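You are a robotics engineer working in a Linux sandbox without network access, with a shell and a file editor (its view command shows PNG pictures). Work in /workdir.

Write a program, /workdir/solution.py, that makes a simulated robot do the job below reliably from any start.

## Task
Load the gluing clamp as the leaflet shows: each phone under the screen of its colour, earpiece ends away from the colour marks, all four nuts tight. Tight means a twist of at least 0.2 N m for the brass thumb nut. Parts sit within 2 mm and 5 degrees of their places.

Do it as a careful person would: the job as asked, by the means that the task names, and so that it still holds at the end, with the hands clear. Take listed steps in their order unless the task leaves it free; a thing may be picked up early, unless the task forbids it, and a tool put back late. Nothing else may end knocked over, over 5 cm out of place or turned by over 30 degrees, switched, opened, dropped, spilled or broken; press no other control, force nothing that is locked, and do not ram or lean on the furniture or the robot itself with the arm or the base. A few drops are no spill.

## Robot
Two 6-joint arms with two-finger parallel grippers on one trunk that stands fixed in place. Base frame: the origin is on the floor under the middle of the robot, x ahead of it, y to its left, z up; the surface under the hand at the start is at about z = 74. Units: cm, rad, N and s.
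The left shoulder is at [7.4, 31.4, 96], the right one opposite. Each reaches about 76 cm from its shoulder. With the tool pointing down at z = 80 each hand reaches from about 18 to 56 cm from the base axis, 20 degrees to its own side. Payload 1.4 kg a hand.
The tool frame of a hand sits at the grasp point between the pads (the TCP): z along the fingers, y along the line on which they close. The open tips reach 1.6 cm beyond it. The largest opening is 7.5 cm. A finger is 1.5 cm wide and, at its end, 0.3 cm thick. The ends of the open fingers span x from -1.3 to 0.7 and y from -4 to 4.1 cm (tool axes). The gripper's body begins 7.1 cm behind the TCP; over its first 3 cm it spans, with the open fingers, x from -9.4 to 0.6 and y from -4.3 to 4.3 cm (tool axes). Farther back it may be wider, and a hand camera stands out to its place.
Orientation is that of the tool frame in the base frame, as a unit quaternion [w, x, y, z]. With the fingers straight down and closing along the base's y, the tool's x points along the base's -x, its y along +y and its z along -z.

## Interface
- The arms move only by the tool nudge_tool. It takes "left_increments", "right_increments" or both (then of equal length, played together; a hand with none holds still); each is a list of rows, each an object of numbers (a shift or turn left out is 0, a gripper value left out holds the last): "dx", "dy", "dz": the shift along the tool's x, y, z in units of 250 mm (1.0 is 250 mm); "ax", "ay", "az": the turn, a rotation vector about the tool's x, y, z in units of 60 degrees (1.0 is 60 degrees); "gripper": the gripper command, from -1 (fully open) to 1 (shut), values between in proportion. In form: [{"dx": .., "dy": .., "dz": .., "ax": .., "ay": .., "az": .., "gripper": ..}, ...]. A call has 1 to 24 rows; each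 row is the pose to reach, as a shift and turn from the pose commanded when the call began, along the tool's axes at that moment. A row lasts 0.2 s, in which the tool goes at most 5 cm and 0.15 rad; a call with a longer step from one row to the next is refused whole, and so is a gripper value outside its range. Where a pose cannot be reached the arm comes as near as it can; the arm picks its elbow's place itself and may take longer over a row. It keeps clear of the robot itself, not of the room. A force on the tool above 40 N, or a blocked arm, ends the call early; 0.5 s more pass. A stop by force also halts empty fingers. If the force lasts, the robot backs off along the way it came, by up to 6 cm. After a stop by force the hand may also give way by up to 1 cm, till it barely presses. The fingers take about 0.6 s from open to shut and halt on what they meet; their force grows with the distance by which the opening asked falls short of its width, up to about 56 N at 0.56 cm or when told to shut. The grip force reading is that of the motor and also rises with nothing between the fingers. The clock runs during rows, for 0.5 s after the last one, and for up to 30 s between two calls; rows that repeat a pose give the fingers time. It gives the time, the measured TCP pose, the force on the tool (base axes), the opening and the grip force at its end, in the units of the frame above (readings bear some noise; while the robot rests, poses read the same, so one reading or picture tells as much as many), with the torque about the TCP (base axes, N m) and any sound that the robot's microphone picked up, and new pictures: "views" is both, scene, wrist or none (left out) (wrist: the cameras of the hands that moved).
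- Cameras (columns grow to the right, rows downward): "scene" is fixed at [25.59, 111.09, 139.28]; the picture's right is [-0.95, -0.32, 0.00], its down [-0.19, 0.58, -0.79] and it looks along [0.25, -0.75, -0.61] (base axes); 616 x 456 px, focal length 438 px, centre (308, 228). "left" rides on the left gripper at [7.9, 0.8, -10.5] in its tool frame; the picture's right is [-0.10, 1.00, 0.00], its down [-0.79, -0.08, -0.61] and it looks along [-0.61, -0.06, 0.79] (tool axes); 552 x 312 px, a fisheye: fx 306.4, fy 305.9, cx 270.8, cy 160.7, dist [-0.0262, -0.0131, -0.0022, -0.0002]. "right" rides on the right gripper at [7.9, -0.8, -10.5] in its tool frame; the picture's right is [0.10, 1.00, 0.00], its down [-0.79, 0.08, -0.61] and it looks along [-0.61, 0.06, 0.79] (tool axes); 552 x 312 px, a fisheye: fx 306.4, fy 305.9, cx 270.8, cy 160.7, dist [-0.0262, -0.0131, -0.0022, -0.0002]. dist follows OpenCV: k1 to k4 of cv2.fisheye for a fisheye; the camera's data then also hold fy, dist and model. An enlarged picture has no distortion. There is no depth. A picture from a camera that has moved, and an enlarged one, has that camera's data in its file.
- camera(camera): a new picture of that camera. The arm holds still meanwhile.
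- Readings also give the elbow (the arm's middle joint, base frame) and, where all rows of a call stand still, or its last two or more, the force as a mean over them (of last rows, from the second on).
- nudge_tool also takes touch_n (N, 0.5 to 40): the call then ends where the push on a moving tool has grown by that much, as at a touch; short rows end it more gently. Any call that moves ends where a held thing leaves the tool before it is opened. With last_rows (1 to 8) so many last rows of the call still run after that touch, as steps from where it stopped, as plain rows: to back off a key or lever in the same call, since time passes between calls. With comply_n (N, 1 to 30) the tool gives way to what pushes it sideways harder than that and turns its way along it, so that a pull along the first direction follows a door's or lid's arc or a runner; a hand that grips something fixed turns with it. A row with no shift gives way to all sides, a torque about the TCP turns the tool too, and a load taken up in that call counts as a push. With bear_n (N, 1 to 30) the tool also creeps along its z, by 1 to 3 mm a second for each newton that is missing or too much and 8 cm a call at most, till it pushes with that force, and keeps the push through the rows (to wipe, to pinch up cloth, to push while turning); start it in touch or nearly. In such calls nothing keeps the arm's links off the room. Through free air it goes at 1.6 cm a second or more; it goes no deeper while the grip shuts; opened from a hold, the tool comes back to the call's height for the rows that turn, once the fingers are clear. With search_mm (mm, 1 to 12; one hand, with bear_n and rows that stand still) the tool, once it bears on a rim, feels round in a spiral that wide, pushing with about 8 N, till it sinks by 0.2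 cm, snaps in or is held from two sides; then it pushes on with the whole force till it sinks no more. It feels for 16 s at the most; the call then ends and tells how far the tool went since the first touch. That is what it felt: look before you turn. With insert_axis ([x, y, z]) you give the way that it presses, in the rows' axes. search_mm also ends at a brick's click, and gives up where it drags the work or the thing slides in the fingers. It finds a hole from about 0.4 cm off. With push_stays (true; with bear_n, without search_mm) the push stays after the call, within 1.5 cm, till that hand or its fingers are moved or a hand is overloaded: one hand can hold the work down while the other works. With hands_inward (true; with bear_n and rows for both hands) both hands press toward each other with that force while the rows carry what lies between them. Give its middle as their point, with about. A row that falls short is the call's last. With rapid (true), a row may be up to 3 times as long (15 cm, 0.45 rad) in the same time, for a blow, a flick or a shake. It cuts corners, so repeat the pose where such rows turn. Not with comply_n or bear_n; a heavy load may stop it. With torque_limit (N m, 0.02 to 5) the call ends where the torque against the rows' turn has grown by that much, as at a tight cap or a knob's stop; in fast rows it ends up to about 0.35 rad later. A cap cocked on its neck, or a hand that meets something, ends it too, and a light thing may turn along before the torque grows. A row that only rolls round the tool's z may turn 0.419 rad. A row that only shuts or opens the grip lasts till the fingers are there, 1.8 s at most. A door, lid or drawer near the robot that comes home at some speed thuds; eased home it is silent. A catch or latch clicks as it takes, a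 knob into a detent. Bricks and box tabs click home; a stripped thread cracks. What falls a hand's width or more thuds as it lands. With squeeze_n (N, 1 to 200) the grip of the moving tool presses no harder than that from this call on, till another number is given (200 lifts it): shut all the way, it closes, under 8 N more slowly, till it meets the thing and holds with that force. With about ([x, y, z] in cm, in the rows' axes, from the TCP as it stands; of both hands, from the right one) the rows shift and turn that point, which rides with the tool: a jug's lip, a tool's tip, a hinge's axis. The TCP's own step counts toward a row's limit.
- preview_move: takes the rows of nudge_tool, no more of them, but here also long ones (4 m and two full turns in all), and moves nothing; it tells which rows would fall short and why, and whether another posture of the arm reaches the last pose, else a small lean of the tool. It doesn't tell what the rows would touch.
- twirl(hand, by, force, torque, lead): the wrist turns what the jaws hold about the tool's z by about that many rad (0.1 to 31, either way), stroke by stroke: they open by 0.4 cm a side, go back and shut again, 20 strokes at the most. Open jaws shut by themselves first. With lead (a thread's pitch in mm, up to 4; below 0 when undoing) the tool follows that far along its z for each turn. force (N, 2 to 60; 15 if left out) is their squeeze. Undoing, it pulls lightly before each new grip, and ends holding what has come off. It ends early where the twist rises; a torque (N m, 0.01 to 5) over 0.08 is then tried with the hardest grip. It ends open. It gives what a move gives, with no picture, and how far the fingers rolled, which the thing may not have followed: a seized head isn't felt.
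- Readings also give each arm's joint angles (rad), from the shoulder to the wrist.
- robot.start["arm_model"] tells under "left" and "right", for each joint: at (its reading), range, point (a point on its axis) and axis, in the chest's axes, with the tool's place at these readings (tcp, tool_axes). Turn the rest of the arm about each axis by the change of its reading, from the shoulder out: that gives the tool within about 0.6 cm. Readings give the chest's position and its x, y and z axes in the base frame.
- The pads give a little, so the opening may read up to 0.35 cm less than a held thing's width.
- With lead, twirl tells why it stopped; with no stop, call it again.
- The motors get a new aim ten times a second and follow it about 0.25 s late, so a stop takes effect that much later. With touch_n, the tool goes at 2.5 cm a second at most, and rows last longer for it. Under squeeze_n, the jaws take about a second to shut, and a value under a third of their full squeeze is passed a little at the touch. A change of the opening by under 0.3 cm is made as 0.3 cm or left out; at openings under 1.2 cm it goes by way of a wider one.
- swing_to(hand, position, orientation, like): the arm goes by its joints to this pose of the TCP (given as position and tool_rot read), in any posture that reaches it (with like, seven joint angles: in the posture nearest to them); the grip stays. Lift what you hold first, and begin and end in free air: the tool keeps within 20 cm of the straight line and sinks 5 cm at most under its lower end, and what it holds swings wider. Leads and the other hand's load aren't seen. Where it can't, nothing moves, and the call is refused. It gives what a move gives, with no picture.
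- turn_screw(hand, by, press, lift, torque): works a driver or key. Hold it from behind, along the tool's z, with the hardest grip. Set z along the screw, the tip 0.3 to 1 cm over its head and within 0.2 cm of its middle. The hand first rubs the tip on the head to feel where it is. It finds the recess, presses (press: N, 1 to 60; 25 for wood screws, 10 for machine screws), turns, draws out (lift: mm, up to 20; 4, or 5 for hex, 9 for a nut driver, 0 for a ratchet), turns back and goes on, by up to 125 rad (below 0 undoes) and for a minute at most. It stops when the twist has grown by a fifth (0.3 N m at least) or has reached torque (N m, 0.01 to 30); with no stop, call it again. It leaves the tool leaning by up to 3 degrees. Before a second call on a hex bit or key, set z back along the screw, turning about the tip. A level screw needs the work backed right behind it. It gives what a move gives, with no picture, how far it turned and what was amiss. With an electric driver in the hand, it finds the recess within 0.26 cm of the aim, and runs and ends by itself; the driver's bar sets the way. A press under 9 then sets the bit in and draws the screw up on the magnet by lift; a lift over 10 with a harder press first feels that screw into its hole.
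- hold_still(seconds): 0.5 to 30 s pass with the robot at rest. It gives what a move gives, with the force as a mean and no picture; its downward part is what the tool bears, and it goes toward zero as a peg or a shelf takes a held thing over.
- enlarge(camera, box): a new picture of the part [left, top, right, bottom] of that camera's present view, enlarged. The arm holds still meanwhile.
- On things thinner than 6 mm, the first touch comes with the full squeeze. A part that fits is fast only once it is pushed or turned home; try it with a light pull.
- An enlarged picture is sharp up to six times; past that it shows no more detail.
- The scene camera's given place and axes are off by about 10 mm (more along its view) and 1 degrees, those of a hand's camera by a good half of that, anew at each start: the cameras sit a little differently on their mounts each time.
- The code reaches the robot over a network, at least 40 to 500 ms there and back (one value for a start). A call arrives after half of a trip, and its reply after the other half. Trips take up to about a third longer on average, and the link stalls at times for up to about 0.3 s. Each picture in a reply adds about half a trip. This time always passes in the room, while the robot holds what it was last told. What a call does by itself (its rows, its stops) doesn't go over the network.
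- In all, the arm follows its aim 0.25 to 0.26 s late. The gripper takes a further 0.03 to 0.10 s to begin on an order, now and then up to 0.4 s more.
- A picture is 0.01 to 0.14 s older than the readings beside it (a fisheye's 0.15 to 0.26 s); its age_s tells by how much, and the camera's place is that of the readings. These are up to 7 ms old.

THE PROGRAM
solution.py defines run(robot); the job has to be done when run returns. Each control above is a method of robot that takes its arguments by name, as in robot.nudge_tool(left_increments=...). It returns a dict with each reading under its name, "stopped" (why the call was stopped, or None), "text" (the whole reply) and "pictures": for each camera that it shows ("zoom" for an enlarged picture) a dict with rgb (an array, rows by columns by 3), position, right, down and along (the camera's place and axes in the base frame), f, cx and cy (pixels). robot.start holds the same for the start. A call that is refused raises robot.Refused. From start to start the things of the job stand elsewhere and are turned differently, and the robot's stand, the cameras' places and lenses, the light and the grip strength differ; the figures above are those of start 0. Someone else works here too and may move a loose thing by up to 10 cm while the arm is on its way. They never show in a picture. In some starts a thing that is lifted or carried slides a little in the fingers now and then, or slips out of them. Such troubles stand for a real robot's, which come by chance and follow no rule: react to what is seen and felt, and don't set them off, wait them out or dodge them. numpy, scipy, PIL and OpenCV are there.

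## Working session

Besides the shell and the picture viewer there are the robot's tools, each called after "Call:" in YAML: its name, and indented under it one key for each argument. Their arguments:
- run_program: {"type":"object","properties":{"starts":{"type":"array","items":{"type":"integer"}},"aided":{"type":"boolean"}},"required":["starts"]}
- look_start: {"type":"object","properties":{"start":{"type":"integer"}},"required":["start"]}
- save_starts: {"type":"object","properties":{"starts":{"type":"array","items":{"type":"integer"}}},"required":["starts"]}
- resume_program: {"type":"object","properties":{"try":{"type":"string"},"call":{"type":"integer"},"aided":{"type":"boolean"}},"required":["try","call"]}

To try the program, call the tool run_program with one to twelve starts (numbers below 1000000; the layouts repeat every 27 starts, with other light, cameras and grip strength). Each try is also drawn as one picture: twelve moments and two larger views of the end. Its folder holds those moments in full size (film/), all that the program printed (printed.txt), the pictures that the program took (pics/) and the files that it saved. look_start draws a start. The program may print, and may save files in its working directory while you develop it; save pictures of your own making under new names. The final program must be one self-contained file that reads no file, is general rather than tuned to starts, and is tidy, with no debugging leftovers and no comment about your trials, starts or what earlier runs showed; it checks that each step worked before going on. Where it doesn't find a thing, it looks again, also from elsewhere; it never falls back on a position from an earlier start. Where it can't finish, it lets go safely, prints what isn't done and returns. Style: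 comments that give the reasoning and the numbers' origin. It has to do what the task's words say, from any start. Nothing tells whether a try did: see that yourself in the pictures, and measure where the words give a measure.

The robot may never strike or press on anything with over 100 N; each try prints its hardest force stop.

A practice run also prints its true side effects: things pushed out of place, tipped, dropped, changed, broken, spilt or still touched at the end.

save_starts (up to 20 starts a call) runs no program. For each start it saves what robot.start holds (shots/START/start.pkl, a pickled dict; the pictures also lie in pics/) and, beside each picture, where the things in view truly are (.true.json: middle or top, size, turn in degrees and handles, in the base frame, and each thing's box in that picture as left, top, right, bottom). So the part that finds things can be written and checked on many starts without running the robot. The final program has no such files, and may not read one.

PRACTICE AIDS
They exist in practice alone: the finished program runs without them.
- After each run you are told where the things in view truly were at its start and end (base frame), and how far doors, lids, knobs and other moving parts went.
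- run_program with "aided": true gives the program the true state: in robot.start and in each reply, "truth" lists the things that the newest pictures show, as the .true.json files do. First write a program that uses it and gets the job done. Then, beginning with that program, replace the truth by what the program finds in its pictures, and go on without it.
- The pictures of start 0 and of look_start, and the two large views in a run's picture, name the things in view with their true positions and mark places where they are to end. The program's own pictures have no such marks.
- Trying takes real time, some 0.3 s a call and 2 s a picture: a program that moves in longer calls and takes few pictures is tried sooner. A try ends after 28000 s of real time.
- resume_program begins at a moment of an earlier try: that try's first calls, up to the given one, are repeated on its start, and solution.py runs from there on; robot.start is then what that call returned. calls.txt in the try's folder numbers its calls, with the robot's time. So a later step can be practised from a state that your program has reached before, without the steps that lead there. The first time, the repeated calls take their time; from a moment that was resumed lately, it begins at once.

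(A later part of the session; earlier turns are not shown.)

```bash
cd /workdir; cat src/70_hands.py
```

```text
# ---------------------------------------------------------------- moving the parts

SQUEEZE = {'phone': 20, 'screen': 12, 'pad': 6, 'platen': 20, 'bar': 50, 'nut': 20}
CLOSE_UP = (115, 0, 427, 312)  # the square of the fisheye's picture round the fingers
TILTS = np.array([0, 8, 16, 23, 29, 34, 39]) * DEG  # beyond these the camera sees a flat part almost edge on
STEEP_TILTS = np.r_[TILTS, 43 * DEG, 47 * DEG]  # at 53 degrees it would be as low as the fingertips


def cost_of(way):
    return way[0]


def pinch(depth, along, yaw, tilt):
    """The tool's pose in a part's frame, with the tips that far under its top face and ahead of its middle."""
    return shift(z=-depth) @ turn(z=yaw) @ shift(along) @ tool_axes(0, tilt) @ shift(*-TIP)


def nut_pinch(depth, yaw, tilt):
    """The pads reach 1.3 cm ahead of the tips when upright, and less the more they tilt.

    Tilted back, as for a nut that has tipped over, the hand swings about the middle of the nut's rim.
    """
    ahead = max(tilt, 0)
    return flat(0, 0, -0.45, yaw) @ turn(y=ahead - tilt) @ pinch(depth - 0.45, -0.55 + 0.6 * ahead, 0, ahead)


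@lru_cache
def pinches(shape):
    """Ways to hold a part across its width, each with a cost, cheapest first."""
    if shape is NUT:
        ways = [(tilt ** 2, nut_pinch(1.1, yaw, tilt))
                for tilt in np.r_[STEEP_TILTS, np.arange(-60, 0, 10) * DEG] for yaw in np.arange(0, 360, 15) * DEG]
    elif shape is BAR:
        # Tilted, and held toward its far end, a bar shows the hole in that end between the fingers.
        ways = [(((tilt - 0.28) / 0.15) ** 2 + ((along - 3) / 2) ** 2, pinch(0.9, along, yaw, tilt))
                for tilt in TILTS[2:5] for along in range(1, 5) for yaw in (0, np.pi)]
    else:
        # A hold a little short of the middle lets the camera see both ends.
        ways = [((tilt / 0.5) ** 2 + ((along + 1.3 - tilt) / 2.4) ** 2, pinch(shape.thick, along, yaw, tilt))
                for tilt in TILTS for along in np.arange(-4.3, 4.3, 0.5) for yaw in (0, np.pi)]
    return sorted(ways, key=cost_of)


@lru_cache
def shoves(shape):
    """Ways to push a part over the mat: the fingertips' way, and the part's pose after each cm, in its frame.

    The part slides along the force, and turns by the force's moment over the square of its friction's
    mean lever. Within 0.4 rad of a side's normal the fingers do not slip.
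    """
    (a, b), ways = shape.half, []
    spots = [((a, 1), (1, 0)), ((a, 0), (1, 0)), ((a - 1.2, b), (0, 1)), ((a - 3, b), (0, 1)), ((0, b), (0, 1))]
    for point, normal in {(tuple(np.multiply(p, s)), tuple(np.multiply(n, s))) for p, n in spots for s in CORNERS}:
        point, normal = np.r_[point, 0], np.r_[normal, 0]
        for aside in (-0.4, 0, 0.4):
            force = -rot((0, 0, aside)) @ normal
            spin = np.cross(point, force) / (0.65 * norm(shape.half)) ** 2
            step = flat(*np.r_[force, spin[2]] / norm(force + np.cross(spin, point)))
            poses = [np.linalg.matrix_power(step, n) for n in (0, *range(11))]
            ways.append(([point + 1.3 * normal] + [apply(T, point + 0.25 * normal) for T in poses[1:]], poses))
    return ways


def slips(shape, held, tipped):
    """Poses in the tool frame that a held part may have slid to, or also sunk or tipped to."""
    up = unit(held[:3, 2] * (1, 0, 1))
    along = np.cross((0, 1, 0), up)
    centred = pose(held[:3, 3] * (1, 0, 1), rot(np.cross(held[:3, 2], up)) @ held[:3, :3])
    pivot, most = (apply(centred, (0, 0, -0.45)), 0.5) if shape is NUT else (TIP, 0.25)
    changes = [(0, 0), (0.4, 0), (-0.4, 0)] + [(0, share * most) for share in (-1, -0.7, -0.35, 0.35, 0.7, 1)]
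    return [shift(*pivot) @ turn(y=tip) @ shift(*u * along + w * up - pivot) @ centred
            for u in (-1.2, -0.6, -0.25, 0, 0.25, 0.6, 1.2) for w, tip in (changes if tipped else changes[:1])]


def span(shape):
    """The least opening to go round a part: there is little room for the wide ones beside the studs."""
    return 2 * shape.half[1] + {NUT: 2.4, BAR: 1.6}.get(shape, 0.9)


def aside(shape, miss):
    """The level part of a miss in the bed's axes. A bar's place along its length is seen much less well."""
    return norm(miss[:2] * (1, 0.4 if shape is BAR else 1))


class Hands(Bench):
    """Picks parts up and lays them down."""

    def __init__(self, robot):
        super().__init__(robot)
        self.load = None  # the arm, the thing in its hand and where that lay
        self.attempt, self.failed = None, []  # the tool's pose in the step at hand, and in those that went wrong

    def pose_cost(self, arm, T, opening, obstacles):
        """How awkward a tool pose is; infinite where it is out of reach or runs into something."""
        slack = arm.slack(arm.solve(lifted(T, 1)))
        room = min(obstacles.room(T, opening), arm.headroom(T, opening)) if slack > 0 else -1
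        if room < -0.15:
            return np.inf
        # Poses like those that failed are shunned, so that the same failure is not met for ever.
        shunned = sum(np.exp(-norm(gap(T, other) / np.repeat((1.5, 0.25), 3)) ** 2) for other in self.failed)
        return 3 * ramp(room, 0.7, -0.15) ** 2 + 1.5 * ramp(slack, 0.3, 0) ** 2 + 2 * shunned

    def endings(self, arm, shape, goal, hold):
        """Poses that serve as well as the goal, each with a cost."""
        if shape is NUT:
            # Let go on the mat with a lean of up to 0.5 rad, a nut falls upright; the hand then tilts less.
            hand, on_mat = hold @ turn(y=np.pi), goal[2, 3] < self.level + 5
            tilt = np.arcsin(hand[2, 0])
            lean = np.clip(tilt, -0.55, TILTS[-1] if on_mat else np.pi) - tilt
            upright = flat(*goal[:3, 3], arm.bearing(goal[:3, 3]))
            return [(abs(by) / 2 + abs(lean), upright @ turn(z=by) @ turn(y=-lean) @ turn(z=-heading(hand)))
                    for by in (0, -0.7, 0.7, -1.4, 1.4) if on_mat or not lean]
        # A bar's holes take the studs' tips even when it is rolled, which gains 0.45 cm of reach a degree.
        rolls = np.arange(-10, 11) * DEG if shape is BAR else [0]
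        mouth = shift(z=-0.75)
        return [((roll / 0.06) ** 2, goal @ turn(z=yaw) @ mouth @ turn(x=roll) @ inv(mouth))
                for yaw in np.arange(0, 2 * np.pi, shape.period) for roll in sorted(rolls, key=abs)]

    def best_hold(self, arm, thing, start, goal):
        """The cheapest (cost, hold, end pose) to take a thing from a pose, or from anywhere, to another; or None."""
        shape, obstacles, best = thing.shape, self.obstacles(thing), (np.inf,)
        for cost, hold in pinches(shape):
            if cost > best[0]:
                break
            if start is not None:
                ground = apply(start, shape.solids[0].vertices)[:, 2].min() - 0.5 * (shape is NUT)
                if apply(start @ hold, fingertips(span(shape)))[:, 2].min() < max(ground, self.level - 0.1) - 0.3:
                    continue
                cost += self.pose_cost(arm, start @ hold, span(shape), obstacles)
                if shape is NUT:
                    # The hand should follow a tipped nut only half way, and close along its level diameter.
                    cost += (np.pi - slope(start @ hold)) ** 2 + ((start @ hold)[2, 1] / 0.3) ** 2
            for extra, T in self.endings(arm, shape, goal, hold):
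                if cost + extra < best[0]:
                    total = cost + extra + self.pose_cost(arm, T @ hold, span(shape), obstacles)
                    best = min(best, (total, hold, T), key=cost_of)
        return best if best[0] < np.inf else None

    def approach(self, arm, thing, hold):
        """Looks at a thing from over the hold. False where it lies too differently for the plan."""
        planned, back, self.attempt = thing.T, min(1, thing.shape.half[0] / 6), thing.T @ hold
        # Where there is room, the fingers open wider, so that they do not come down on the part's edge.
        wide = min(span(thing.shape) + 0.6, 7.5)
        opening = wide if self.obstacles(thing).room(self.attempt, wide) > 0.6 else span(thing.shape)
        self.travel(arm, arm.within_reach(lifted(planned @ hold @ shift(back, 0, -1.5), 3)), opening=opening)
        if not self.spot(arm.look(), thing, 13):
            self.attempt = None
            self.lose(thing)
            raise Trouble(f'the {thing.shape.name} was not where it had been seen')
        d = gap(planned, thing.T)
        return norm(d[:3]) < 1.2 and norm(d[3:]) < (0.25 if thing.shape is NUT else 0.12)

    def offset(self, arm, thing, hold):
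        """Looks at the thing between the open fingers, and tells how far these are from the hold."""
        before = thing.T
        if not self.spot(arm.look(CLOSE_UP), thing, 1.5) or norm(gap(before, thing.T)[3:]) > 0.25:
            raise Trouble(f'the {thing.shape.name} does not lie between the fingers as planned')
        return (arm.T @ inv(hold) - thing.T)[:3, 3]

    def down_to_part(self, arm, thing, hold):
        """Lowers the open fingers round a flat part; returns their height over the hold."""
        back = inv(hold)
        arm.line_up(back, thing.T, thing.shape.thick + 1.0, 0.4)
        self.offset(arm, thing, hold)
        arm.line_up(back, thing.T, thing.shape.thick + 1.0, 0.12)
        # Beside a stand, the mat does not stop the tips at the right depth.
        aloft = apply(thing.T @ hold, TIP)[2] > self.level + 0.65
        arm.lower((arm.T @ back - thing.T)[2, 3] - 0.2 * aloft)
        return self.offset(arm, thing, hold)[2]

    def down_to_nut(self, arm, nut, hold):
        """The same, but straight down: near the arm's base the shoulder's arc would take a finger through a nut."""
        drift = np.zeros(3)
        for _ in range(3):
            arm.go(arm.within_reach(lifted(nut.T @ hold, 2.4)), speed=1.5)
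            self.offset(arm, nut, hold)
            arm.go(shift(*-drift) @ nut.T @ hold, speed=0.7)
            miss = self.offset(arm, nut, hold)
            note('  down to nut', miss)  # dev
            if norm(miss[:2]) < 0.5:
                return miss[2]
            # The same move misses in the same way.
            drift[:2] += 0.7 * miss[:2]
        raise Trouble('the fingers do not get round a nut')

    def pick(self, arm, thing, hold):
        shape, self.attempt = thing.shape, thing.T @ hold
        height = (self.down_to_nut if shape is NUT else self.down_to_part)(arm, thing, hold)
        for _ in range(3):
            # More than the 10 N that friction may feign means that a finger stands on something.
            if height > 0.3 * shape.thick and arm.reply[arm.side + '_ft_force'][2] < 10:
                arm.lower_further(height)
                height = self.offset(arm, thing, hold)[2]
        note('before grip', slope(hold) / DEG, gap(thing.T @ hold, arm.T))  # dev
        if height > 0.65 * shape.thick:
            raise Trouble(f'the fingers did not get down beside the {shape.name}')
        low = arm.T
        arm.relax()
        # Near full stretch the elbow may slip by a degree as the push ends, and lift the tips over the part.
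        if (arm.T - low)[2, 3] > 0.25:
            arm.lower((arm.T - low)[2, 3])
        arm.grip(0, SQUEEZE[shape.kind])
        note('gripped', arm.opening, arm.reply[arm.side + '_grip_force'], gap(thing.T @ hold, arm.T))  # dev
        if not self.holds(arm, shape):
            raise Trouble(f'the fingers missed the {shape.name}')
        self.load, thing.held = (arm, thing, thing.T), inv(arm.T) @ thing.T
        thing.held[1, 3] = 0
        self.withdraw(arm, 2.5)
        self.spot_held(arm, arm.look(CLOSE_UP), thing, 0.3)

    @staticmethod
    def holds(arm, shape):
        """The opening reads up to 0.35 cm less than a held thing's width, and foam gives more."""
        return -(0.9 if shape is PAD else 0.45) < arm.opening - 2 * shape.half[1] < 0.2

    def spot_held(self, arm, picture, thing, reach=0.1, needed=True):
        """Refreshes the pose in the hand: a part may slide along the fingers or tip between them."""
        if not self.holds(arm, thing.shape):
            raise Trouble(f'the {thing.shape.name} has left the fingers')
        shape = make_pad(arm.opening + 0.03) if thing.shape is PAD else thing.shape
        thing.T, trust = arm.T @ thing.held, (0.3, 0.3, 0.05, 0.03)
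        seen = picture.sight(shape, thing.T, reach, trust)

        def score(sighting):
            # What is held lies midway between the fingers.
            return sighting.share - 0.5 * max(0, abs(apply(inv(arm.T), sighting.T[:3, 3])[1]) - 0.25)
        # A bar's long edges fit wherever it has slid to.
        if score(seen) < 0.75 or shape is BAR:
            tries = [picture.sight(shape, arm.T @ T, 0.3, trust) for T in slips(shape, thing.held, score(seen) < 0.75)]
            # A pose that hides the edges which do not fit is no better for that.
            other = max((s for s in tries if s.count > 0.9 * seen.count), key=score, default=seen)
            seen = other if score(other) > score(seen) + 0.05 else seen
        note('  held', seen.share, seen.colour, seen.count, gap(thing.T, seen.T), np.sqrt(np.diag(seen.spread))[:3])  # dev
        shown(picture, thing.shape, seen)  # dev
        if seen.share > 0.5:
            thing.T, thing.held = seen.T, inv(arm.T) @ seen.T
        elif needed:
            raise Trouble(f'the {shape.name} is not made out in the fingers')

    def carry(self, arm, thing, goal):
        """As low as clears everything, and by a lane before the bed, so that a slip does no harm."""
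        held = thing.held
        start, obstacles = arm.T @ held, self.obstacles(thing)
        (_, a, _), (_, b, _) = (apply(inv(self.bed.T), T[:3, 3]) for T in (start, goal))
        lane = []
        if thing.shape not in (BAR, NUT) and abs(b) < 16 < abs(a):
            lane = [apply(self.bed.T, (u, v, 0))[:2] for u, v in ((-14, np.sign(a) * 21), (-14, b / 2), (-5, 0.7 * b))]
        here, there, top = start[:2, 3], goal[:2, 3], max(start[2, 3], goal[2, 3] + 2.3)
        routes = [[(*p, z) for p in (here, *lane, there)] for z in top + np.arange(0, 8, 1.5)]
        if thing.shape is NUT and top > start[2, 3] + 4:
            # From high up a nut could bounce off the table, so it rises only just before the bed.
            foot, low = apply(self.bed.T, (-13, b, 0))[:2], start[2, 3] + 0.5
            routes.insert(0, [(*here, low), (*foot, low), (*foot, top), (*there, top)])
        for first, *rest in routes:
            stops = [pose(first, start[:3, :3]), *(pose(p, goal[:3, :3]) for p in rest), lifted(goal, 2.3)]
            stops = [arm.within_reach(T @ inv(held)) for T in stops]
            way = [arm.true(q) for q in arm.rows_through(stops, 1.5)]
            if all(thing.shape.solids[0].clearance(apply(inv(T @ held), obstacles.points)).min() > 0.9
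                   and obstacles.room(T, round(arm.opening, 1)) > 0.1 for T in way):
                break
        note('carry at', first[2], rest[-1][2])  # dev
        try:
            arm.go(*stops)
        finally:
            thing.T = arm.T @ held

    def release(self, arm, thing):
        arm.grip(span(thing.shape))
        self.load = None

    @staticmethod
    def withdraw(arm, height=4):
        arm.go(arm.within_reach(lifted(arm.T, height)), speed=1.5)

    def set_down(self, arm, thing, goal):
        """Lays the held thing down where a few millimetres do not matter."""
        self.carry(arm, thing, goal)
        self.spot_held(arm, arm.look(CLOSE_UP), thing, needed=False)
        arm.line_up(thing.held, goal, 1.0, 0.2)
        arm.lower((arm.T @ thing.held - goal)[2, 3] + 0.15)
        arm.relax()
        thing.T = arm.T @ thing.held
        self.release(arm, thing)
        self.spot(arm.look(CLOSE_UP), thing, 1.5)
        note('set down', gap(goal, thing.T) * [1, 1, 1, 57, 57, 57])  # dev
        self.withdraw(arm)

    def miss(self, arm, thing, end):
        """How far the held thing is from a pose in the bed's frame; both are measured in one picture."""
        picture = arm.look(CLOSE_UP)
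        self.spot_held(arm, picture, thing)
        if not (self.spot_bed(picture) or self.spot_bed(arm.look())):
            raise Trouble('the bed is not made out')
        miss = gap(end, inv(self.bed.T) @ thing.T)
        note('miss', miss * [1, 1, 1, 57, 57, 57])  # dev
        return miss

    def hover(self, arm, thing, end, miss):
        """Lines the held thing up over its place; returns its height over it."""
        for _ in range(3):
            if not arm.line_up(thing.held, self.bed.T @ end, 1.0, 0.05):
                break
            miss = self.miss(arm, thing, end)
        return miss[2]

    def lay(self, arm, thing, end):
        """Lands a flat part, anew till it is within the play of its nest."""
        if thing.shape is PAD:
            # Foam creeps 0.05 cm away from the arm as it is let go.
            end = shift(-0.05) @ end
        miss = self.miss(arm, thing, end)
        if thing.shape.kind == 'screen':
            # Tips that stand out under a screen meet the phone's rim first; it drops the rest.
            end = lifted(end, max(0, -apply(inv(thing.held), TIP)[2] - thing.shape.thick))
        for attempt in range(7):
            arm.lower(self.hover(arm, thing, end, miss))
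            miss = self.miss(arm, thing, end)
            if miss[2] > 0.1 and norm(miss[:2]) < 0.2:
                arm.lower_further(0.4)
                miss = self.miss(arm, thing, end)
            arm.relax()
            if miss[2] < 0.3 and norm(miss[:2]) < 0.08 + 0.012 * attempt and abs(miss[5]) < 0.02:
                return
        raise Trouble(f'the {thing.shape.name} does not land in its place')

    def work_down(self, arm, thing, end, height, depth):
        """Lowers a bar or a nut to that depth under the studs' tips, with a wiggle wherever it hangs."""
        idle = 0
        while idle < 2:
            before, step = arm.T, min(max(height, 0) + 0.9, height + depth)
            arm.lower(step)
            if (before - arm.T)[2, 3] < step - 0.3 or idle:
                arm.wiggle(0.9 + 0.7 * idle if thing.shape is BAR else 0.6 + 0.3 * idle)
            miss = self.miss(arm, thing, end)
            # One end of a bar may hang while the other goes down; 0.02 rad of its slope is noise.
            last, height = height, miss[2] + (thing.shape is BAR) * STUD_V * max(0, abs(miss[3]) - 0.02)
            if aside(thing.shape, miss) > 0.9:
                break
            if height < 0.3 - depth:
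                return height
            idle = idle + 1 if height > min(last, 0) - 0.3 else 0
        self.withdraw(arm, 1 - miss[2])

    def thread(self, arm, thing, end, seat):
        """Brings a bar or a nut from the studs' tips at `end` down to its seat."""
        depth = (end - seat)[2, 3]
        # The distance from the camera is the least sure, so the studs are felt for to either side of it.
        # A bar's far hole looks 0.2 cm nearer than it is, and a tilted hand that bears on a stud slides ahead.
        steps = np.array([0, 1, -1, 0, 2, -2, 1, -1])
        for offset in 0.25 * steps - 0.2 if thing.shape is BAR else -0.3 * steps[:6] - 0.05:
            ahead = unit((inv(self.bed.T) @ arm.T)[:3, 0] * (-1, -1, 0))
            aim = shift(*offset * ahead) @ end
            miss = self.miss(arm, thing, aim)
            if np.pi - slope(thing.held) > STEEP_TILTS[-1] + 2 * DEG:
                raise Trouble(f'the {thing.shape.name} has tipped in the fingers')
            height = self.hover(arm, thing, aim, miss)
            height = self.work_down(arm, thing, end, height, min(depth, 1.7))
            if height is not None and thing.shape is BAR:
                height = self.work_down(arm, thing, end, height, depth - 0.15)
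            if height is not None:
                return arm.relax()
        raise Trouble(f'the {thing.shape.name} does not go onto its studs')

    def put(self, arm, thing, end, seat):
        """Lands the held thing at `end`, from where it goes to its seat; both are in the bed's frame."""
        self.carry(arm, thing, self.bed.T @ end)
        self.attempt = self.bed.T @ end @ inv(thing.held)
        if thing.shape in (BAR, NUT):
            self.thread(arm, thing, end, seat)
        else:
            self.lay(arm, thing, end)
        self.release(arm, thing)
        thing.T = self.bed.T @ like(thing.shape, seat, end)
        self.check(arm.look(CLOSE_UP), thing, seat)
        self.withdraw(arm)

    def check(self, picture, thing, seat):
        """Enters a thing as in place or not, as the picture shows it."""
        shape, thing.seat = thing.shape, None
        seen = self.spot(picture, thing, 1.5)
        # The bed was last measured from nearby, which serves for a nut.
        if not (seen and (self.spot_bed(picture) or shape is NUT)):
            return False
        place = like(shape, inv(self.bed.T) @ thing.T, seat)
        lean, ease, middle = slope(place), min(thing.doubts, 4), seat
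        if shape in (BAR, NUT):
            # The studs hold it in place, if only it is down on them.
            side, height, angle, most_lean = (0.5, 0.55, 0.03, 0.06) if shape is BAR else (0.5, 0.35, 0.15, 0.15)
        else:
            # Of the 0.2 cm allowed, 0.05 go to the error of this measure. A second try need not be as good.
            side, height, angle, most_lean = 0.11 + 0.01 * ease, 0.13, 0.035, 0.035
            if shape not in (PAD, PLATEN):
                # A nest or a phone's lips leave 0.05 cm of play, and a part that rides on them leans by 0.018 rad.
                # The edges of these thin parts look 0.05 cm farther off than they are.
                side, most_lean, middle = 0.12 + 0.02 * ease, 0.012, shift(0.05) @ seat
            # Seen at a slant, height and distance trade off; a thing that lies flat settles that.
            guess = self.bed.T @ flat(*place[:2, 3], seat[2, 3], heading(place))
            level = picture.sight(shape, guess, 0.3, LEVEL, self.over(thing))
            note('  free', seen.share, level.share, gap(seat, place) * [1, 1, 1, 57, 57, 57])  # dev
            if level.share > seen.share - 0.06:
                place = inv(self.bed.T) @ level.T
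        miss = gap(middle, place)
        note('CHECK', shape.name, gap(seat, place) * [1, 1, 1, 57, 57, 57])  # dev
        if aside(shape, miss) < side and abs(miss[2]) < height and abs(miss[5]) < angle and lean < most_lean:
            thing.seat = like(shape, seat, place) if shape in (BAR, NUT) else place
        thing.doubts += thing.seat is None
        return thing.seat is not None

    def topple(self, nut):
        """Tips a nut that stands on its rim over onto its hub: the shut fingertips push near the top of its face."""
        arm, obstacles = self.nearer(nut.T[:3, 3]), self.obstacles(nut)

        def way(yaw, tilt):
            axes, face = tool_axes(arm.bearing(nut.T[:3, 3]) + yaw, tilt), unit(nut.T[:3, 2] * (1, 1, 0))
            return [pose(nut.T[:3, 3] + 0.6 * UP + ahead * face) @ axes @ shift(*-TIP) for ahead in (2.8, -1.3)]
        cost, *angles = min((max(self.pose_cost(arm, T, 0, obstacles) for T in way(yaw, tilt)) + abs(yaw) + tilt,
                             yaw, tilt) for yaw in (0, -0.7, 0.7, -1.4, 1.4) for tilt in TILTS)
        if cost == np.inf:
            raise Trouble('the hand finds no room to tip a nut over')
        self.attempt = way(*angles)[0]
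        self.travel(arm, arm.within_reach(lifted(self.attempt, 4)), opening=7.5)
        self.spot(arm.look(), nut, 1.5)
        note('TOPPLE', nut.T[:3, 3], nut.T[:3, 2], cost, *angles)  # dev
        if slope(nut.T) > 1.2:
            start, end = way(*angles)
            arm.grip(0, SQUEEZE['pad'])
            arm.go(arm.within_reach(lifted(start, 3)), start, end, speed=1.0)
            note('toppled', gap(end, arm.T))  # dev
            self.withdraw(arm)
        self.lose(nut)

    def push(self, arm, thing, way, end):
        """Pushes a thing to `end` with the shut fingertips; the way and the end are in its frame."""
        planned, self.attempt = thing.T, thing.T @ way[0]
        self.travel(arm, arm.within_reach(lifted(planned @ pose(UP, way[0][:3, :3]), 3.5)), opening=7.5)
        # From here the thing's height is known in this posture's own errors.
        self.spot(arm.look(), thing, 1.5)
        start = flat(*thing.T[:3, 3], heading(thing.T))
        arm.grip(0, SQUEEZE['pad'])
        arm.go(arm.within_reach(lifted(start @ way[0], 3)))
        arm.line_up(inv(way[0]), start, 1.3, 0.2)
        arm.lower((arm.T - start @ way[0])[2, 3] - 0.15)
        note('pressing', arm.reply[arm.side + '_ft_force'], gap(start @ way[0], arm.T))  # dev
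        thing.T = start @ end
        rows = [arm.solve(start @ T) for T in way[1:]]
        # A slanted finger would ride up over the part unless it pressed down; the part needs about 1.3 N.
        force = 1.3 * unit((start @ (way[-1] - way[0]))[:3, 3]) - UP
        aims = [aim + arm.strain(q, force) for aim, q in zip(arm.lead(rows)[0], rows)]
        arm.play(np.repeat(aims + aims[-1:], 2, axis=0))
        note('dragged', arm.reply[arm.side + '_ft_force'], gap(start @ way[-1], arm.T))  # dev
        arm.go(start @ way[-2], lifted(start @ way[-2], 3), speed=1.5)
        note('predicted', gap(start, thing.T) * [1, 1, 1, 57, 57, 57])  # dev
```

```bash
cd /workdir; cat src/80_nuts.py src/90_job.py
```

```text
# ---------------------------------------------------------------- the studs and the nuts

NUT_DOWN = PHONE['gold'].thick + SCREEN['gold'].thick + PAD.thick + PLATEN.thick + BAR.thick + NUT.thick
RUN_DOWN = 29  # rad; at a pitch of 0.125 cm, 0.58 of the 0.75 cm from a stud's first thread to the bar
TIGHT = 0.35  # N m: the 0.2 asked, and room for the error of a twist reckoned from the motors
AJAR = 4.6  # the opening between strokes: 1 cm to either side of a nut


class Clamp(Hands):
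    """Works the nuts. The far ones are out of reach of an upright hand, so a tilted one swings round the stud."""

    def __init__(self, robot):
        super().__init__(robot)
        self.home = None  # where the bed stood before it was pulled

    def stroke(self, nut, widest):
        """The hand's tilt, and its headings over the widest clockwise stroke that it can make round the nut."""
        arm, obstacles, ways = self.left, self.obstacles(nut), []
        centre = shift(*apply(self.bed.T, (*nut.seat[:2, 3], NUT_DOWN)))
        yaws = arm.bearing(centre[:3, 3]) + np.arange(12, -13, -1) * 0.125
        for tilt in STEEP_TILTS:
            costs = np.array([self.pose_cost(arm, centre @ nut_pinch(1.15, yaw, tilt), AJAR, obstacles)
                              for yaw in yaws])
            for i, j in ((i, j) for i in range(25) for j in range(i + 4, min(i + int(widest / 0.125), 24) + 2)):
                cost = costs[i:j].max() + (tilt / 0.45) ** 2 + abs(i + j - 25) / 50 - 4 * np.log(j - i - 1)
                ways.append((cost, tilt, yaws[i:j]))
        cost, tilt, yaws = min(ways, key=cost_of)
        if cost == np.inf:
            raise Trouble('the hand finds no room to turn a nut')
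        note('STROKE', nut.seat[:3, 3], cost, tilt / DEG, (yaws[[0, -1]] - arm.bearing(centre[:3, 3])) / DEG)  # dev
        return tilt, yaws

    @staticmethod
    def grasp(nut, tilt, yaw, lower=0.0):
        """The tips reach past the rim, which is 0.9 cm thick, and stay 0.25 over the bar."""
        return shift(*nut.T[:3, 3]) @ nut_pinch(1.15 + lower, yaw, tilt)

    def spot_nut(self, nut):
        if not (self.spot(self.left.look(CLOSE_UP), nut, 1.5) or self.spot(self.left.look(), nut, 3)):
            # One that has a turn or two of thread cannot have come off.
            if nut.turned < 10:
                self.withdraw(self.left)
                self.lose(nut)
            raise Trouble('a nut is not made out on its stud')

    def straddle(self, nut, tilt, yaw):
        """Lowers the open fingers round a nut."""
        arm, self.attempt = self.left, self.grasp(nut, tilt, yaw)
        self.travel(arm, arm.within_reach(lifted(self.attempt, 3)), opening=AJAR)
        self.spot_nut(nut)
        arm.go(self.grasp(nut, tilt, yaw), speed=1.0)

    def seize(self, nut, tilt, yaw):
        """Shuts the fingers once a picture shows the nut's rim between the pads."""
        arm = self.left
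        for attempt in range(7):
            if attempt:
                arm.hop(arm.joints_for(self.grasp(nut, tilt, yaw)))
            self.spot_nut(nut)
            miss, ease = gap(self.grasp(nut, tilt, yaw), arm.T), 0.03 * attempt
            note('  seize', miss[:3])  # dev
            if norm(miss[:2]) < 0.45 + ease and -0.3 < miss[2] < 0.3 + ease:
                arm.grip(0)
                if self.holds(arm, NUT):
                    return
                arm.grip(AJAR)
        raise Trouble('the fingers miss a nut')

    def swing(self, nut, tilt, yaws, lower=0.0):
        """Swings the hand round a nut; returns the twist against a clockwise turn, the joints' friction included."""
        arm = self.left
        aims, _ = arm.lead([arm.solve(self.grasp(nut, tilt, yaw, lower)) for yaw in yaws])
        with suppress(Short):
            arm.play(aims + aims[-1:] * 2)
        return arm.reply['left_moment'][2]

    def run_down(self, nut):
        """Screws a nut on to just over the bar: one end pressed alone would lever the other up elevenfold."""
        arm, (tilt, yaws) = self.left, self.stroke(nut, 3.0)
        self.straddle(nut, tilt, yaws[0])
        while True:
            self.seize(nut, tilt, yaws[0])
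            # Aimed a little low, the hand sets the threads into each other and follows them.
            twist = self.swing(nut, tilt, yaws[1:], 0.1)
            nut.turned += yaws[0] - yaws[-1]
            note('RUN', nut.turned, twist, nut.T[2, 3] - self.bed.T[2, 3], gap(self.grasp(nut, tilt, yaws[-1]), arm.T)[:3], arm.opening)  # dev
            arm.grip(AJAR)
            if nut.turned > RUN_DOWN - 1 or twist > 0.25:
                return self.withdraw(arm, 3)
            self.swing(nut, tilt, yaws[-2::-1])

    def draw_up(self, nut):
        """Makes one stroke in short steps. Returns the angle at which the nut is tight, infinite if it is not."""
        arm, (tilt, yaws) = self.left, self.stroke(nut, 2.5)
        self.straddle(nut, tilt, yaws[0])
        # A step with open fingers shows what the joints' own friction adds to the reading.
        friction, yaw, twist = self.swing(nut, tilt, yaws[1:2]), yaws[1], 0.0
        self.seize(nut, tilt, yaw)
        log = []  # dev
        while yaw > yaws[-1] and twist < TIGHT:
            # Once the bar bears, the twist grows by up to 3 N m a rad; only a free nut gets longer steps.
            yaw = max(yaws[-1], yaw - (0.22 if twist < 0.12 and yaws[1] - yaw > 0.25 else 0.11))
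            twist = self.swing(nut, tilt, [yaw], 0.05) - np.clip(friction, 0.03, 0.15)
            log.append('%.0f:%.2f' % ((yaws[1] - yaw) / DEG, twist))  # dev
        nut.turned += yaws[1] - yaw
        note('DRAW', nut.seat[:2, 3], nut.turned, friction, *log, gap(self.grasp(nut, tilt, yaw), arm.T)[:3], arm.opening)  # dev
        arm.grip(AJAR)
        self.withdraw(arm, 3)
        return yaws[1] - yaw if twist >= TIGHT else np.inf

    def tighten(self):
        """Draws the nuts up in turn, crosswise. Each eases the others, so in the end all must hold in one round."""
        nuts = [t for t in self.things if t.shape is NUT]
        nuts.sort(key=lambda t: (t.seat[0, 3] * t.seat[1, 3] > 0, t.seat[0, 3]), reverse=True)
        for nut in nuts:
            if nut.turned < RUN_DOWN - 1:
                self.run_down(nut)
                ckpt(self, 'run down')  # dev
        due = nuts
        for _ in range(25):
            angles = [self.draw_up(nut) for nut in due]
            # The fingers may turn by 0.4 rad before they bear on the knurl.
            if due is nuts and max(angles) < 0.6:
                return
            due = [nut for nut, angle in zip(due, angles) if angle == np.inf] or nuts
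        raise Trouble('the nuts do not get tight')

    def pull(self, stud, length):
        """Pinches a stud's tip, given in the bed's frame, and pulls it toward the colour marks."""
        arm, obstacles, way = self.left, self.obstacles(), -length * unit(self.home[:3, 0] * (1, 1, 0))

        def at(hold):
            return shift(*apply(self.bed.T, stud)) @ hold
        holds = [(tilt, nut_pinch(1.25, arm.bearing(apply(self.bed.T, stud)) + aside, tilt))
                 for tilt in STEEP_TILTS for aside in (0, -0.35, 0.35)]
        cost, hold = min((((tilt / 0.6) ** 2 + self.pose_cost(arm, at(hold), AJAR, obstacles), hold)
                          for tilt, hold in holds), key=cost_of)
        if cost == np.inf:
            raise Trouble('the hand finds no room to pull the bed')
        self.attempt = at(hold)
        self.travel(arm, arm.within_reach(lifted(at(hold), 3)), opening=AJAR)
        for _ in range(2):
            if not (self.spot_bed(arm.look(CLOSE_UP)) or self.spot_bed(arm.look())):
                raise Trouble('the bed is not made out')
            arm.hop(arm.joints_for(at(hold)))
        arm.grip(0)
        note('PULL', stud, length, 180 - slope(hold) / DEG, gap(at(hold), arm.T)[:3], arm.opening)  # dev
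        if arm.opening < 0.25:
            raise Trouble('the fingers missed a stud')
        arm.drag(way)
        # The bed turns about the stud at its other end, more or less.
        other = shift(stud[0], -stud[1])
        self.move_bed(self.bed.T @ other @ turn(z=length / (2 * stud[1])) @ inv(other))
        arm.grip(AJAR)
        self.withdraw(arm, 3)

    def draw_bed(self):
        """Walks the bed 3.8 cm nearer, of the 5 allowed, and turns it by 8 degrees toward the arm.

        Pulled at one end, it slides under half the force.
        """
        studs = np.array([(-STUD_U, side * STUD_V, STUD_TOP) for side in (1, -1)])
        for _ in range(7):
            # It is always measured from the same place, so that the arm's errors drop out.
            view = self.view_of(apply(self.bed.T if self.home is None else self.home, (-4, 0, 2)), 24, 0)
            if not any(map(self.spot_bed, self.tour(*view))):
                raise Trouble('the bed is not made out')
            self.home = self.bed.T if self.home is None else self.home
            lags = (5.7, 1.9) + (apply(inv(self.home) @ self.bed.T, studs) - studs)[:, 0]
            note('LAGS', lags, gap(self.home, self.bed.T) * [1, 1, 1, 57, 57, 57])  # dev
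            if lags.mean() < 0.45:
                return
            self.pull(studs[lags.argmax()], min(lags.max() + 0.5, 2 * lags.mean(), 4))


# ---------------------------------------------------------------- the job

def leaflet():
    """The leaflet's steps: for each, the parts with their seats in the bed's frame."""
    steps, w = [], 0.0
    for shapes in (PHONE, SCREEN, dict.fromkeys(COLOURS, PAD), dict.fromkeys(COLOURS, PLATEN)):
        w += shapes['gold'].thick
        steps.append([(shapes[colour], shift(0, NEST_V[colour], w)) for colour in COLOURS])
    steps.append([(BAR, flat(side * STUD_U, 0, w + BAR.thick, np.pi / 2)) for side in (-1, 1)])
    # A nut drops 0.8 cm over a stud's tip before the threads meet.
    steps.append([(NUT, shift(su * STUD_U, sv * STUD_V, STUD_TOP + NUT.thick - 0.8)) for su, sv in CORNERS[::-1]])
    return steps


STEPS = leaflet()
SEATS = [seat for step in STEPS for seat in step]


class Job(Clamp):
    """Decides what to do next from where the things are, so that a mishap is mended like any other state."""

    drawn = False  # whether the bed has been pulled nearer

    def seated(self, shape, seat):
        return next((t for t in self.things
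                     if t.shape is shape and t.seat is not None and norm((t.seat - seat)[:2, 3]) < 1), None)

    def next_step(self):
        """The number of the first step that is not done, and its free seats."""
        for number, step in enumerate(STEPS):
            free = [(shape, seat) for shape, seat in step if not self.seated(shape, seat)]
            if free:
                return number, free
        return len(STEPS), []

    def stray(self):
        """The topmost of the things that lie on the bed but not in their place."""
        return max((t for t in self.things if t.seat is None and self.bed.covers(t.T[:3, 3])),
                   key=lambda t: t.T[2, 3], default=None)

    def seat_for(self, thing, seats):
        return min((seat for shape, seat in seats if shape is thing.shape),
                   key=lambda seat: norm((self.bed.T @ seat - thing.T)[:2, 3]))

    def landing(self, shape, seat):
        """Where the hand has to bring a part: bars and nuts to the studs' tips."""
        return self.bed.T @ (lifted(seat, STUD_TOP + shape.thick - seat[2, 3]) if shape in (BAR, NUT) else seat)

    def clear(self, thing, T, margin):
        """Whether the thing would have that much room all round if it lay at T."""
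        points = self.obstacles(thing).points
        return not Thing(thing.shape, T).covers(points[points[:, 2] > T[2, 3] - thing.shape.thick + 0.3], margin).any()

    def free_spots(self, thing):
        """Poses, in groups by preference, to lay a thing down for a new hold: on a bare stand or on the mat."""
        shape = thing.shape
        yaws = np.arange(0, shape.period or 0.1, np.pi / 6)
        if shape not in (BAR, NUT):
            yield [lifted(stand.T, shape.thick) @ turn(z=yaw) for stand in self.stands
                   for yaw in yaws if abs(np.sin(yaw)) < 0.6]
        # Before the bed, beside it, farther out, and last in any gap of the mat.
        for us, vs in (((-13.5,), (0, 9, -9)), ((-14, -8, -3, 1), (20, -20)), ((-14, -8, -3), (25, -25, 31, -31)),
                       (range(-21, 0, 3), range(-36, 37, 3))):
            yield [self.bed.T @ flat(u, v, shape.thick - BED.thick, yaw) for u in us for v in vs for yaw in yaws]

    def relay(self, thing, seat):
        """The cheapest (cost, arm, hold, spot) to a spot from which the left arm can finish, or None."""
        best, goal = (np.inf,), self.landing(thing.shape, seat)
        arms = [arm for arm in self.arms if self.best_hold(arm, thing, thing.T, thing.T)]
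        least = self.best_hold(self.left, thing, None, goal) if arms else None
        for group, spots in enumerate(self.free_spots(thing) if least else ()):
            for spot in spots:
                onward = self.clear(thing, spot, 1.5) and self.best_hold(self.left, thing, spot, goal)
                for arm in arms if onward and onward[0] < best[0] else ():
                    way = self.best_hold(arm, thing, thing.T, spot)
                    if way and way[0] + onward[0] < best[0]:
                        best = way[0] + onward[0], arm, *way[1:]
            if best[0] < least[0] + (4 if group < 3 else 8):
                break
        return best if best[0] < np.inf else None

    def rake(self, thing):
        """The best (arm, way, end) to push a thing toward where it can be pinched with ease, or None."""
        arm, obstacles = self.nearer(thing.T[:3, 3]), self.obstacles(thing)
        start = flat(*thing.T[:3, 3], heading(thing.T))

        def tool(point, tilt, roll):
            point = apply(start, point - (0, 0, thing.shape.thick - 0.2))
            return pose(point) @ tool_axes(arm.bearing(point), tilt) @ turn(z=roll) @ shift(*-TIP)

        def awkwardness(T):
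            # Where there is no hold yet, the nearer the wrist of a tilted one comes, the better.
            wrists = [apply(T @ pinch(0, -3, yaw, TILTS[-1]), -arm.chain.hand) for yaw in (0, np.pi)]
            beyond = norm((wrists - arm.chain.base)[:, :2]).min() - 53
            hold = self.best_hold(arm, thing, T, T) if beyond < 1 else None
            return min(hold[0], 12) if hold else 14 + max(beyond, 0)
        now, best = awkwardness(start), (np.inf, None)
        for points, poses in shoves(thing.shape):
            # Rolled by a quarter turn, the hand can tilt more and reach 5 cm farther.
            _, sideways, _ = (inv(tool(points[0], 0, 0)) @ start)[:3, :3] @ (points[1] - points[0])
            rolled = [(tilt * DEG, np.copysign(np.pi / 2, sideways)) for tilt in (43, 49, 55)]
            for tilt, roll in [(tilt, 0) for tilt in STEEP_TILTS[2:-1]] + rolled:
                way = [tool(point, tilt, roll) for point in points]
                costs = [self.pose_cost(arm, T, 0, obstacles) for T in way]
                if max(costs[:5]) < 1.5:
                    break
            # A push that is no pull toward the arm may go wrong and take the thing out of reach for good.
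            risk = 3 * (1 - unit((way[-1] - way[0])[:2, 3]) @ unit((arm.chain.base - way[0][:3, 3])[:2]))
            for n in range(1, len(way)):
                end = start @ poses[n]
                if max(costs[:n + 1]) == np.inf or not self.clear(thing, end, min(0.8, 0.3 * n - 0.9)):
                    break
                if n % 2 and n > 1:
                    cost = awkwardness(end) + 0.1 * n + 0.2 * max(costs[:n + 1])
                    if cost < now and cost + risk < best[0]:
                        best = cost + risk, (arm, [inv(start) @ T for T in way[:n + 1]], poses[n])
        return best[1]

    def place(self, thing, seat, hold, end):
        note('PLAN', thing.shape.name, thing.T[:3, 3], 'to', seat[:3, 3], 'hold', hold[:3, 3], 180 - slope(hold) / DEG, 'roll', slope(end) / DEG)  # dev
        end = inv(self.bed.T) @ end
        # A close look may show that a thing on the bed is in its place after all.
        if self.approach(self.left, thing, hold) and not (
                self.bed.covers(thing.T[:3, 3]) and self.check(self.left.look(CLOSE_UP), thing, seat)):
            self.take(self.left, thing, hold)
            self.put(self.left, thing, end, seat)

    def move(self, thing, arm, hold, spot):
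        note('RELAY', arm.side, thing.shape.name, thing.T[:3, 3], 'to', spot[:3, 3], heading(spot) / DEG, 'hold', hold[:3, 3], 180 - slope(hold) / DEG)  # dev
        if self.approach(arm, thing, hold):
            self.take(arm, thing, hold)
            self.set_down(arm, thing, spot)

    def shove(self, thing, arm, way, end):
        note('RAKE', arm.side, thing.shape.name, thing.T[:3, 3], heading(thing.T) / DEG, 'by', gap(thing.T, thing.T @ end) * [1, 1, 1, 57, 57, 57], 'from', apply(way[0], TIP), len(way) - 1, 180 - slope(way[0]) / DEG)  # dev
        planned = thing.T
        self.look_at(thing)
        if norm(gap(planned, thing.T) * (1, 1, 0, 0, 0, 6)) < 1.2:
            self.push(arm, thing, way, end)
            self.look_at(thing)
            if norm((thing.T - planned)[:2, 3]) < 0.25 * norm(end[:2, 3]):
                raise Trouble(f'the {thing.shape.name} does not slide')

    def keep_bed(self, known):
        """The bed's pose from the postures in which it is loaded serves better than one from aside, if they agree."""
        self.move_bed(known if norm((self.bed.T - known)[:3, 3]) < 1.2 and slope(known) < 0.06 else self.bed.T)

    def fell_home(self, seat):
        """Whether a bar that is lost or astray lies in this seat after all, where it may be out of reach."""
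        things, known, stray, bar = self.things, self.bed.T, self.stray(), Thing(BAR, self.bed.T @ seat)
        self.things, bar.seat = [t for t in things if t is not stray or t.shape is not BAR] + [bar], seat
        pictures = self.tour(*self.view_of(apply(known, (-1, 0, 2)), 22, self.random.uniform(-20, 20)))
        seen = pictures and self.spot_bed(pictures[0]) and pictures[0].sight(BAR, bar.T, 0.3, LEVEL)
        found = seen and seen.share > 0.65 and seen.colour > 0.3 and norm((seen.T - bar.T)[:2, 3]) < 0.4
        note('FELL HOME', found, seen and (seen.share, seen.colour))  # dev
        self.things = self.things if found else things
        self.keep_bed(known)
        return found

    def next_things(self, free):
        """The things to deal with next, each with its seat, nearest first."""
        wanted = [t for t in self.things if t.seat is None and any(t.shape is shape for shape, _ in free)]
        # What lies loose on the bed is in the way, and goes first.
        stray = self.stray()
        if stray:
            return [(stray, self.seat_for(stray, free if stray in wanted else SEATS))]
        return [(t, next(seat for shape, seat in free if shape is t.shape))
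                for t in sorted(wanted, key=lambda t: norm((t.T - self.bed.T)[:2, 3]))]

    def advance(self, free):
        """Brings one thing to its seat, or else nearer to it."""
        shapes, pairs = [shape for shape, _ in free], self.next_things(free)
        if BAR in shapes and (self.stray() or self.missing([BAR])) and any(self.fell_home(seat) for _, seat in free):
            return
        for thing, _ in pairs:
            if thing.shape is NUT and slope(thing.T) > 1.2:
                return self.topple(thing)
        if shapes == [BAR] and not self.drawn and not self.stray():
            # The last bar's place may be so far off that the hand would have to roll it by over 8 degrees.
            way = self.best_hold(self.left, Thing(BAR, None), None, self.landing(*free[0]))
            note('far bar', way and way[0], way and slope(way[2]) / DEG)  # dev
            if not way or slope(way[2]) > 8.5 * DEG:
                self.draw_bed()
                self.drawn = True
                return
        ways = [(self.best_hold(self.left, t, t.T, self.landing(t.shape, seat)), t, seat)
                for t, seat in pairs if t.shape in shapes]
        # The bar that lies nearer to the bed goes first, to leave room for such a pull.
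        direct = min(((way[0] + 2 * rank * (t.shape is BAR), t, seat, *way[1:])
                      for rank, (way, t, seat) in enumerate(ways) if way), key=cost_of, default=(np.inf,))
        note('direct cost', direct[0])  # dev
        # An awkward hold is riskier than a second pick.
        for thing, seat in pairs if direct[0] > 2.5 else ():
            way = self.relay(thing, seat)
            if way and way[0] < direct[0] - 1:
                return self.move(thing, *way[1:])
        if direct[0] < np.inf:
            return self.place(*direct[1:])
        if self.missing(shapes):
            self.search(shapes)
            if self.missing(shapes):
                raise Trouble(f'a {shapes[0].kind} is not found')
            return
        for thing, seat in pairs:
            if not thing.followed:
                # From afar it may have been seen wrongly.
                thing.followed = True
                return self.lose(thing)
            way = not self.bed.covers(thing.T[:3, 3]) and self.rake(thing)
            if way:
                return self.shove(thing, *way)
            thing.followed = False
        raise Trouble(f'no hold is found for the {pairs[0][0].shape.name}')

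    def take(self, arm, thing, hold):
        """Picks a thing up; a screen leaves its stand behind as an obstacle."""
        self.pick(arm, thing, hold)
        stand = Thing(STAND, lifted(self.load[2], -thing.shape.thick))
        if (thing.shape.kind == 'screen' and abs(self.load[2][2, 3] - self.level - thing.shape.top) < 0.4
                and not any(stand.overlaps(other) for other in self.stands)):
            self.stands.append(stand)

    def recover(self):
        """Frees the hands: what is still held goes back to where it lay, what has fallen is looked for."""
        if self.load:
            arm, thing, place = self.load
            try:
                if self.holds(arm, thing.shape):
                    self.withdraw(arm, 2)
                    if thing.shape is NUT:
                        place = min(self.endings(arm, NUT, place, inv(thing.held)), key=cost_of, default=(0, place))[1]
                    self.set_down(arm, thing, place)
            except Trouble as trouble:
                print('While laying it back:', trouble)
        for arm in self.arms:
            with suppress(Trouble):
                if arm.T[2, 3] < self.level + 11:
                    arm.grip(min(arm.opening + 1.2, 7.5))
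                    self.withdraw(arm, self.level + 12 - arm.T[2, 3])
        if self.load:
            thing, self.load = self.load[1], None
            self.lose(thing)

    def out_of_place(self, things, yaw):
        """Those of the things that a view of the bed from that many degrees aside does not show in their seats."""
        # A bar leaves so little of a platen's edges in view that its place is good only to 0.3 cm.
        least, play = (0.25, 0.45) if any(t.shape is BAR and t.seat is not None for t in self.things) else (0.4, 0.25)
        known, off = self.bed.T, []
        for picture in self.tour(*self.view_of(apply(known, (-1, 0, 2)), 22, yaw)):
            for thing in things if self.spot_bed(picture) else ():
                seen = picture.sight(thing.shape, thing.T, 0.3, LEVEL, self.over(thing))
                miss = gap(thing.T, seen.T)
                note('INSPECT', thing.shape.name, seen.share, seen.colour, seen.cover, seen.count, miss * [1, 1, 1, 57, 57, 57])  # dev
                shown(picture, thing.shape, seen)  # dev
                if seen.cover > 0.35 and (seen.share < least or norm(miss[:2]) > play or abs(miss[5]) > 0.05):
                    off.append(thing)
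        self.keep_bed(known)
        return off

    def inspect(self):
        """Looks over the stacks' tops. What three views show out of place loses its seat, and gets a close look."""
        off = [thing for thing in self.things if thing.seat is not None and thing.shape not in (BAR, NUT)
               and not any(t.covers(thing.T[:3, 3], 1) and (t.T - thing.T)[2, 3] > 0.1 for t in self.things)]
        for yaw in (0, 25, -20):
            off = off and self.out_of_place(off, yaw)
        for thing in self.things:
            # Bars and nuts have to come off before anything under them.
            if thing in off or off and thing.shape in (BAR, NUT):
                thing.seat = None

    def work(self):
        """Goes on till every part is in its seat and the nuts are tight."""
        furthest, doubt, failures = 0, False, 0
        for _ in range(140):
            number, free = self.next_step()
            ckpt(self, number)  # dev
            if number == STOP: return  # dev
            if number > furthest:
                furthest, doubt, failures, self.failed = number, True, 0, []
            try:
                self.attempt = None
                if doubt and not self.stray() and not any(thing.turned for thing in self.things):
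                    doubt = False
                    self.inspect()
                elif free:
                    self.advance(free)
                else:
                    return self.tighten()
            except Trouble as trouble:
                failures, doubt = failures + 1, True
                note('TROUBLE', trouble)  # dev
                if failures > MOST: raise  # dev
                if failures > 15:
                    raise
                print('Trying again:', trouble)
                self.failed += [self.attempt] * (self.attempt is not None)
                self.recover()
        raise Trouble('the work does not get on')

    def leave(self):
        """Lets go of everything and takes the hands away."""
        with suppress(Trouble):
            self.recover()
        for arm in self.arms:
            with suppress(Trouble):
                self.park(arm)


def run(robot):
    job = Job(robot)
    try:
        job.survey()
        job.work()
        print('The clamp is loaded and all four nuts are tight.')
    except Trouble as trouble:
        left = [shape.name for shape, seat in SEATS if not job.seated(shape, seat)]
        print(f'Not done: {trouble}. Not in place: {", ".join(left) or "nothing"}; the nuts are not all tight.')
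    finally:
        job.leave()
```

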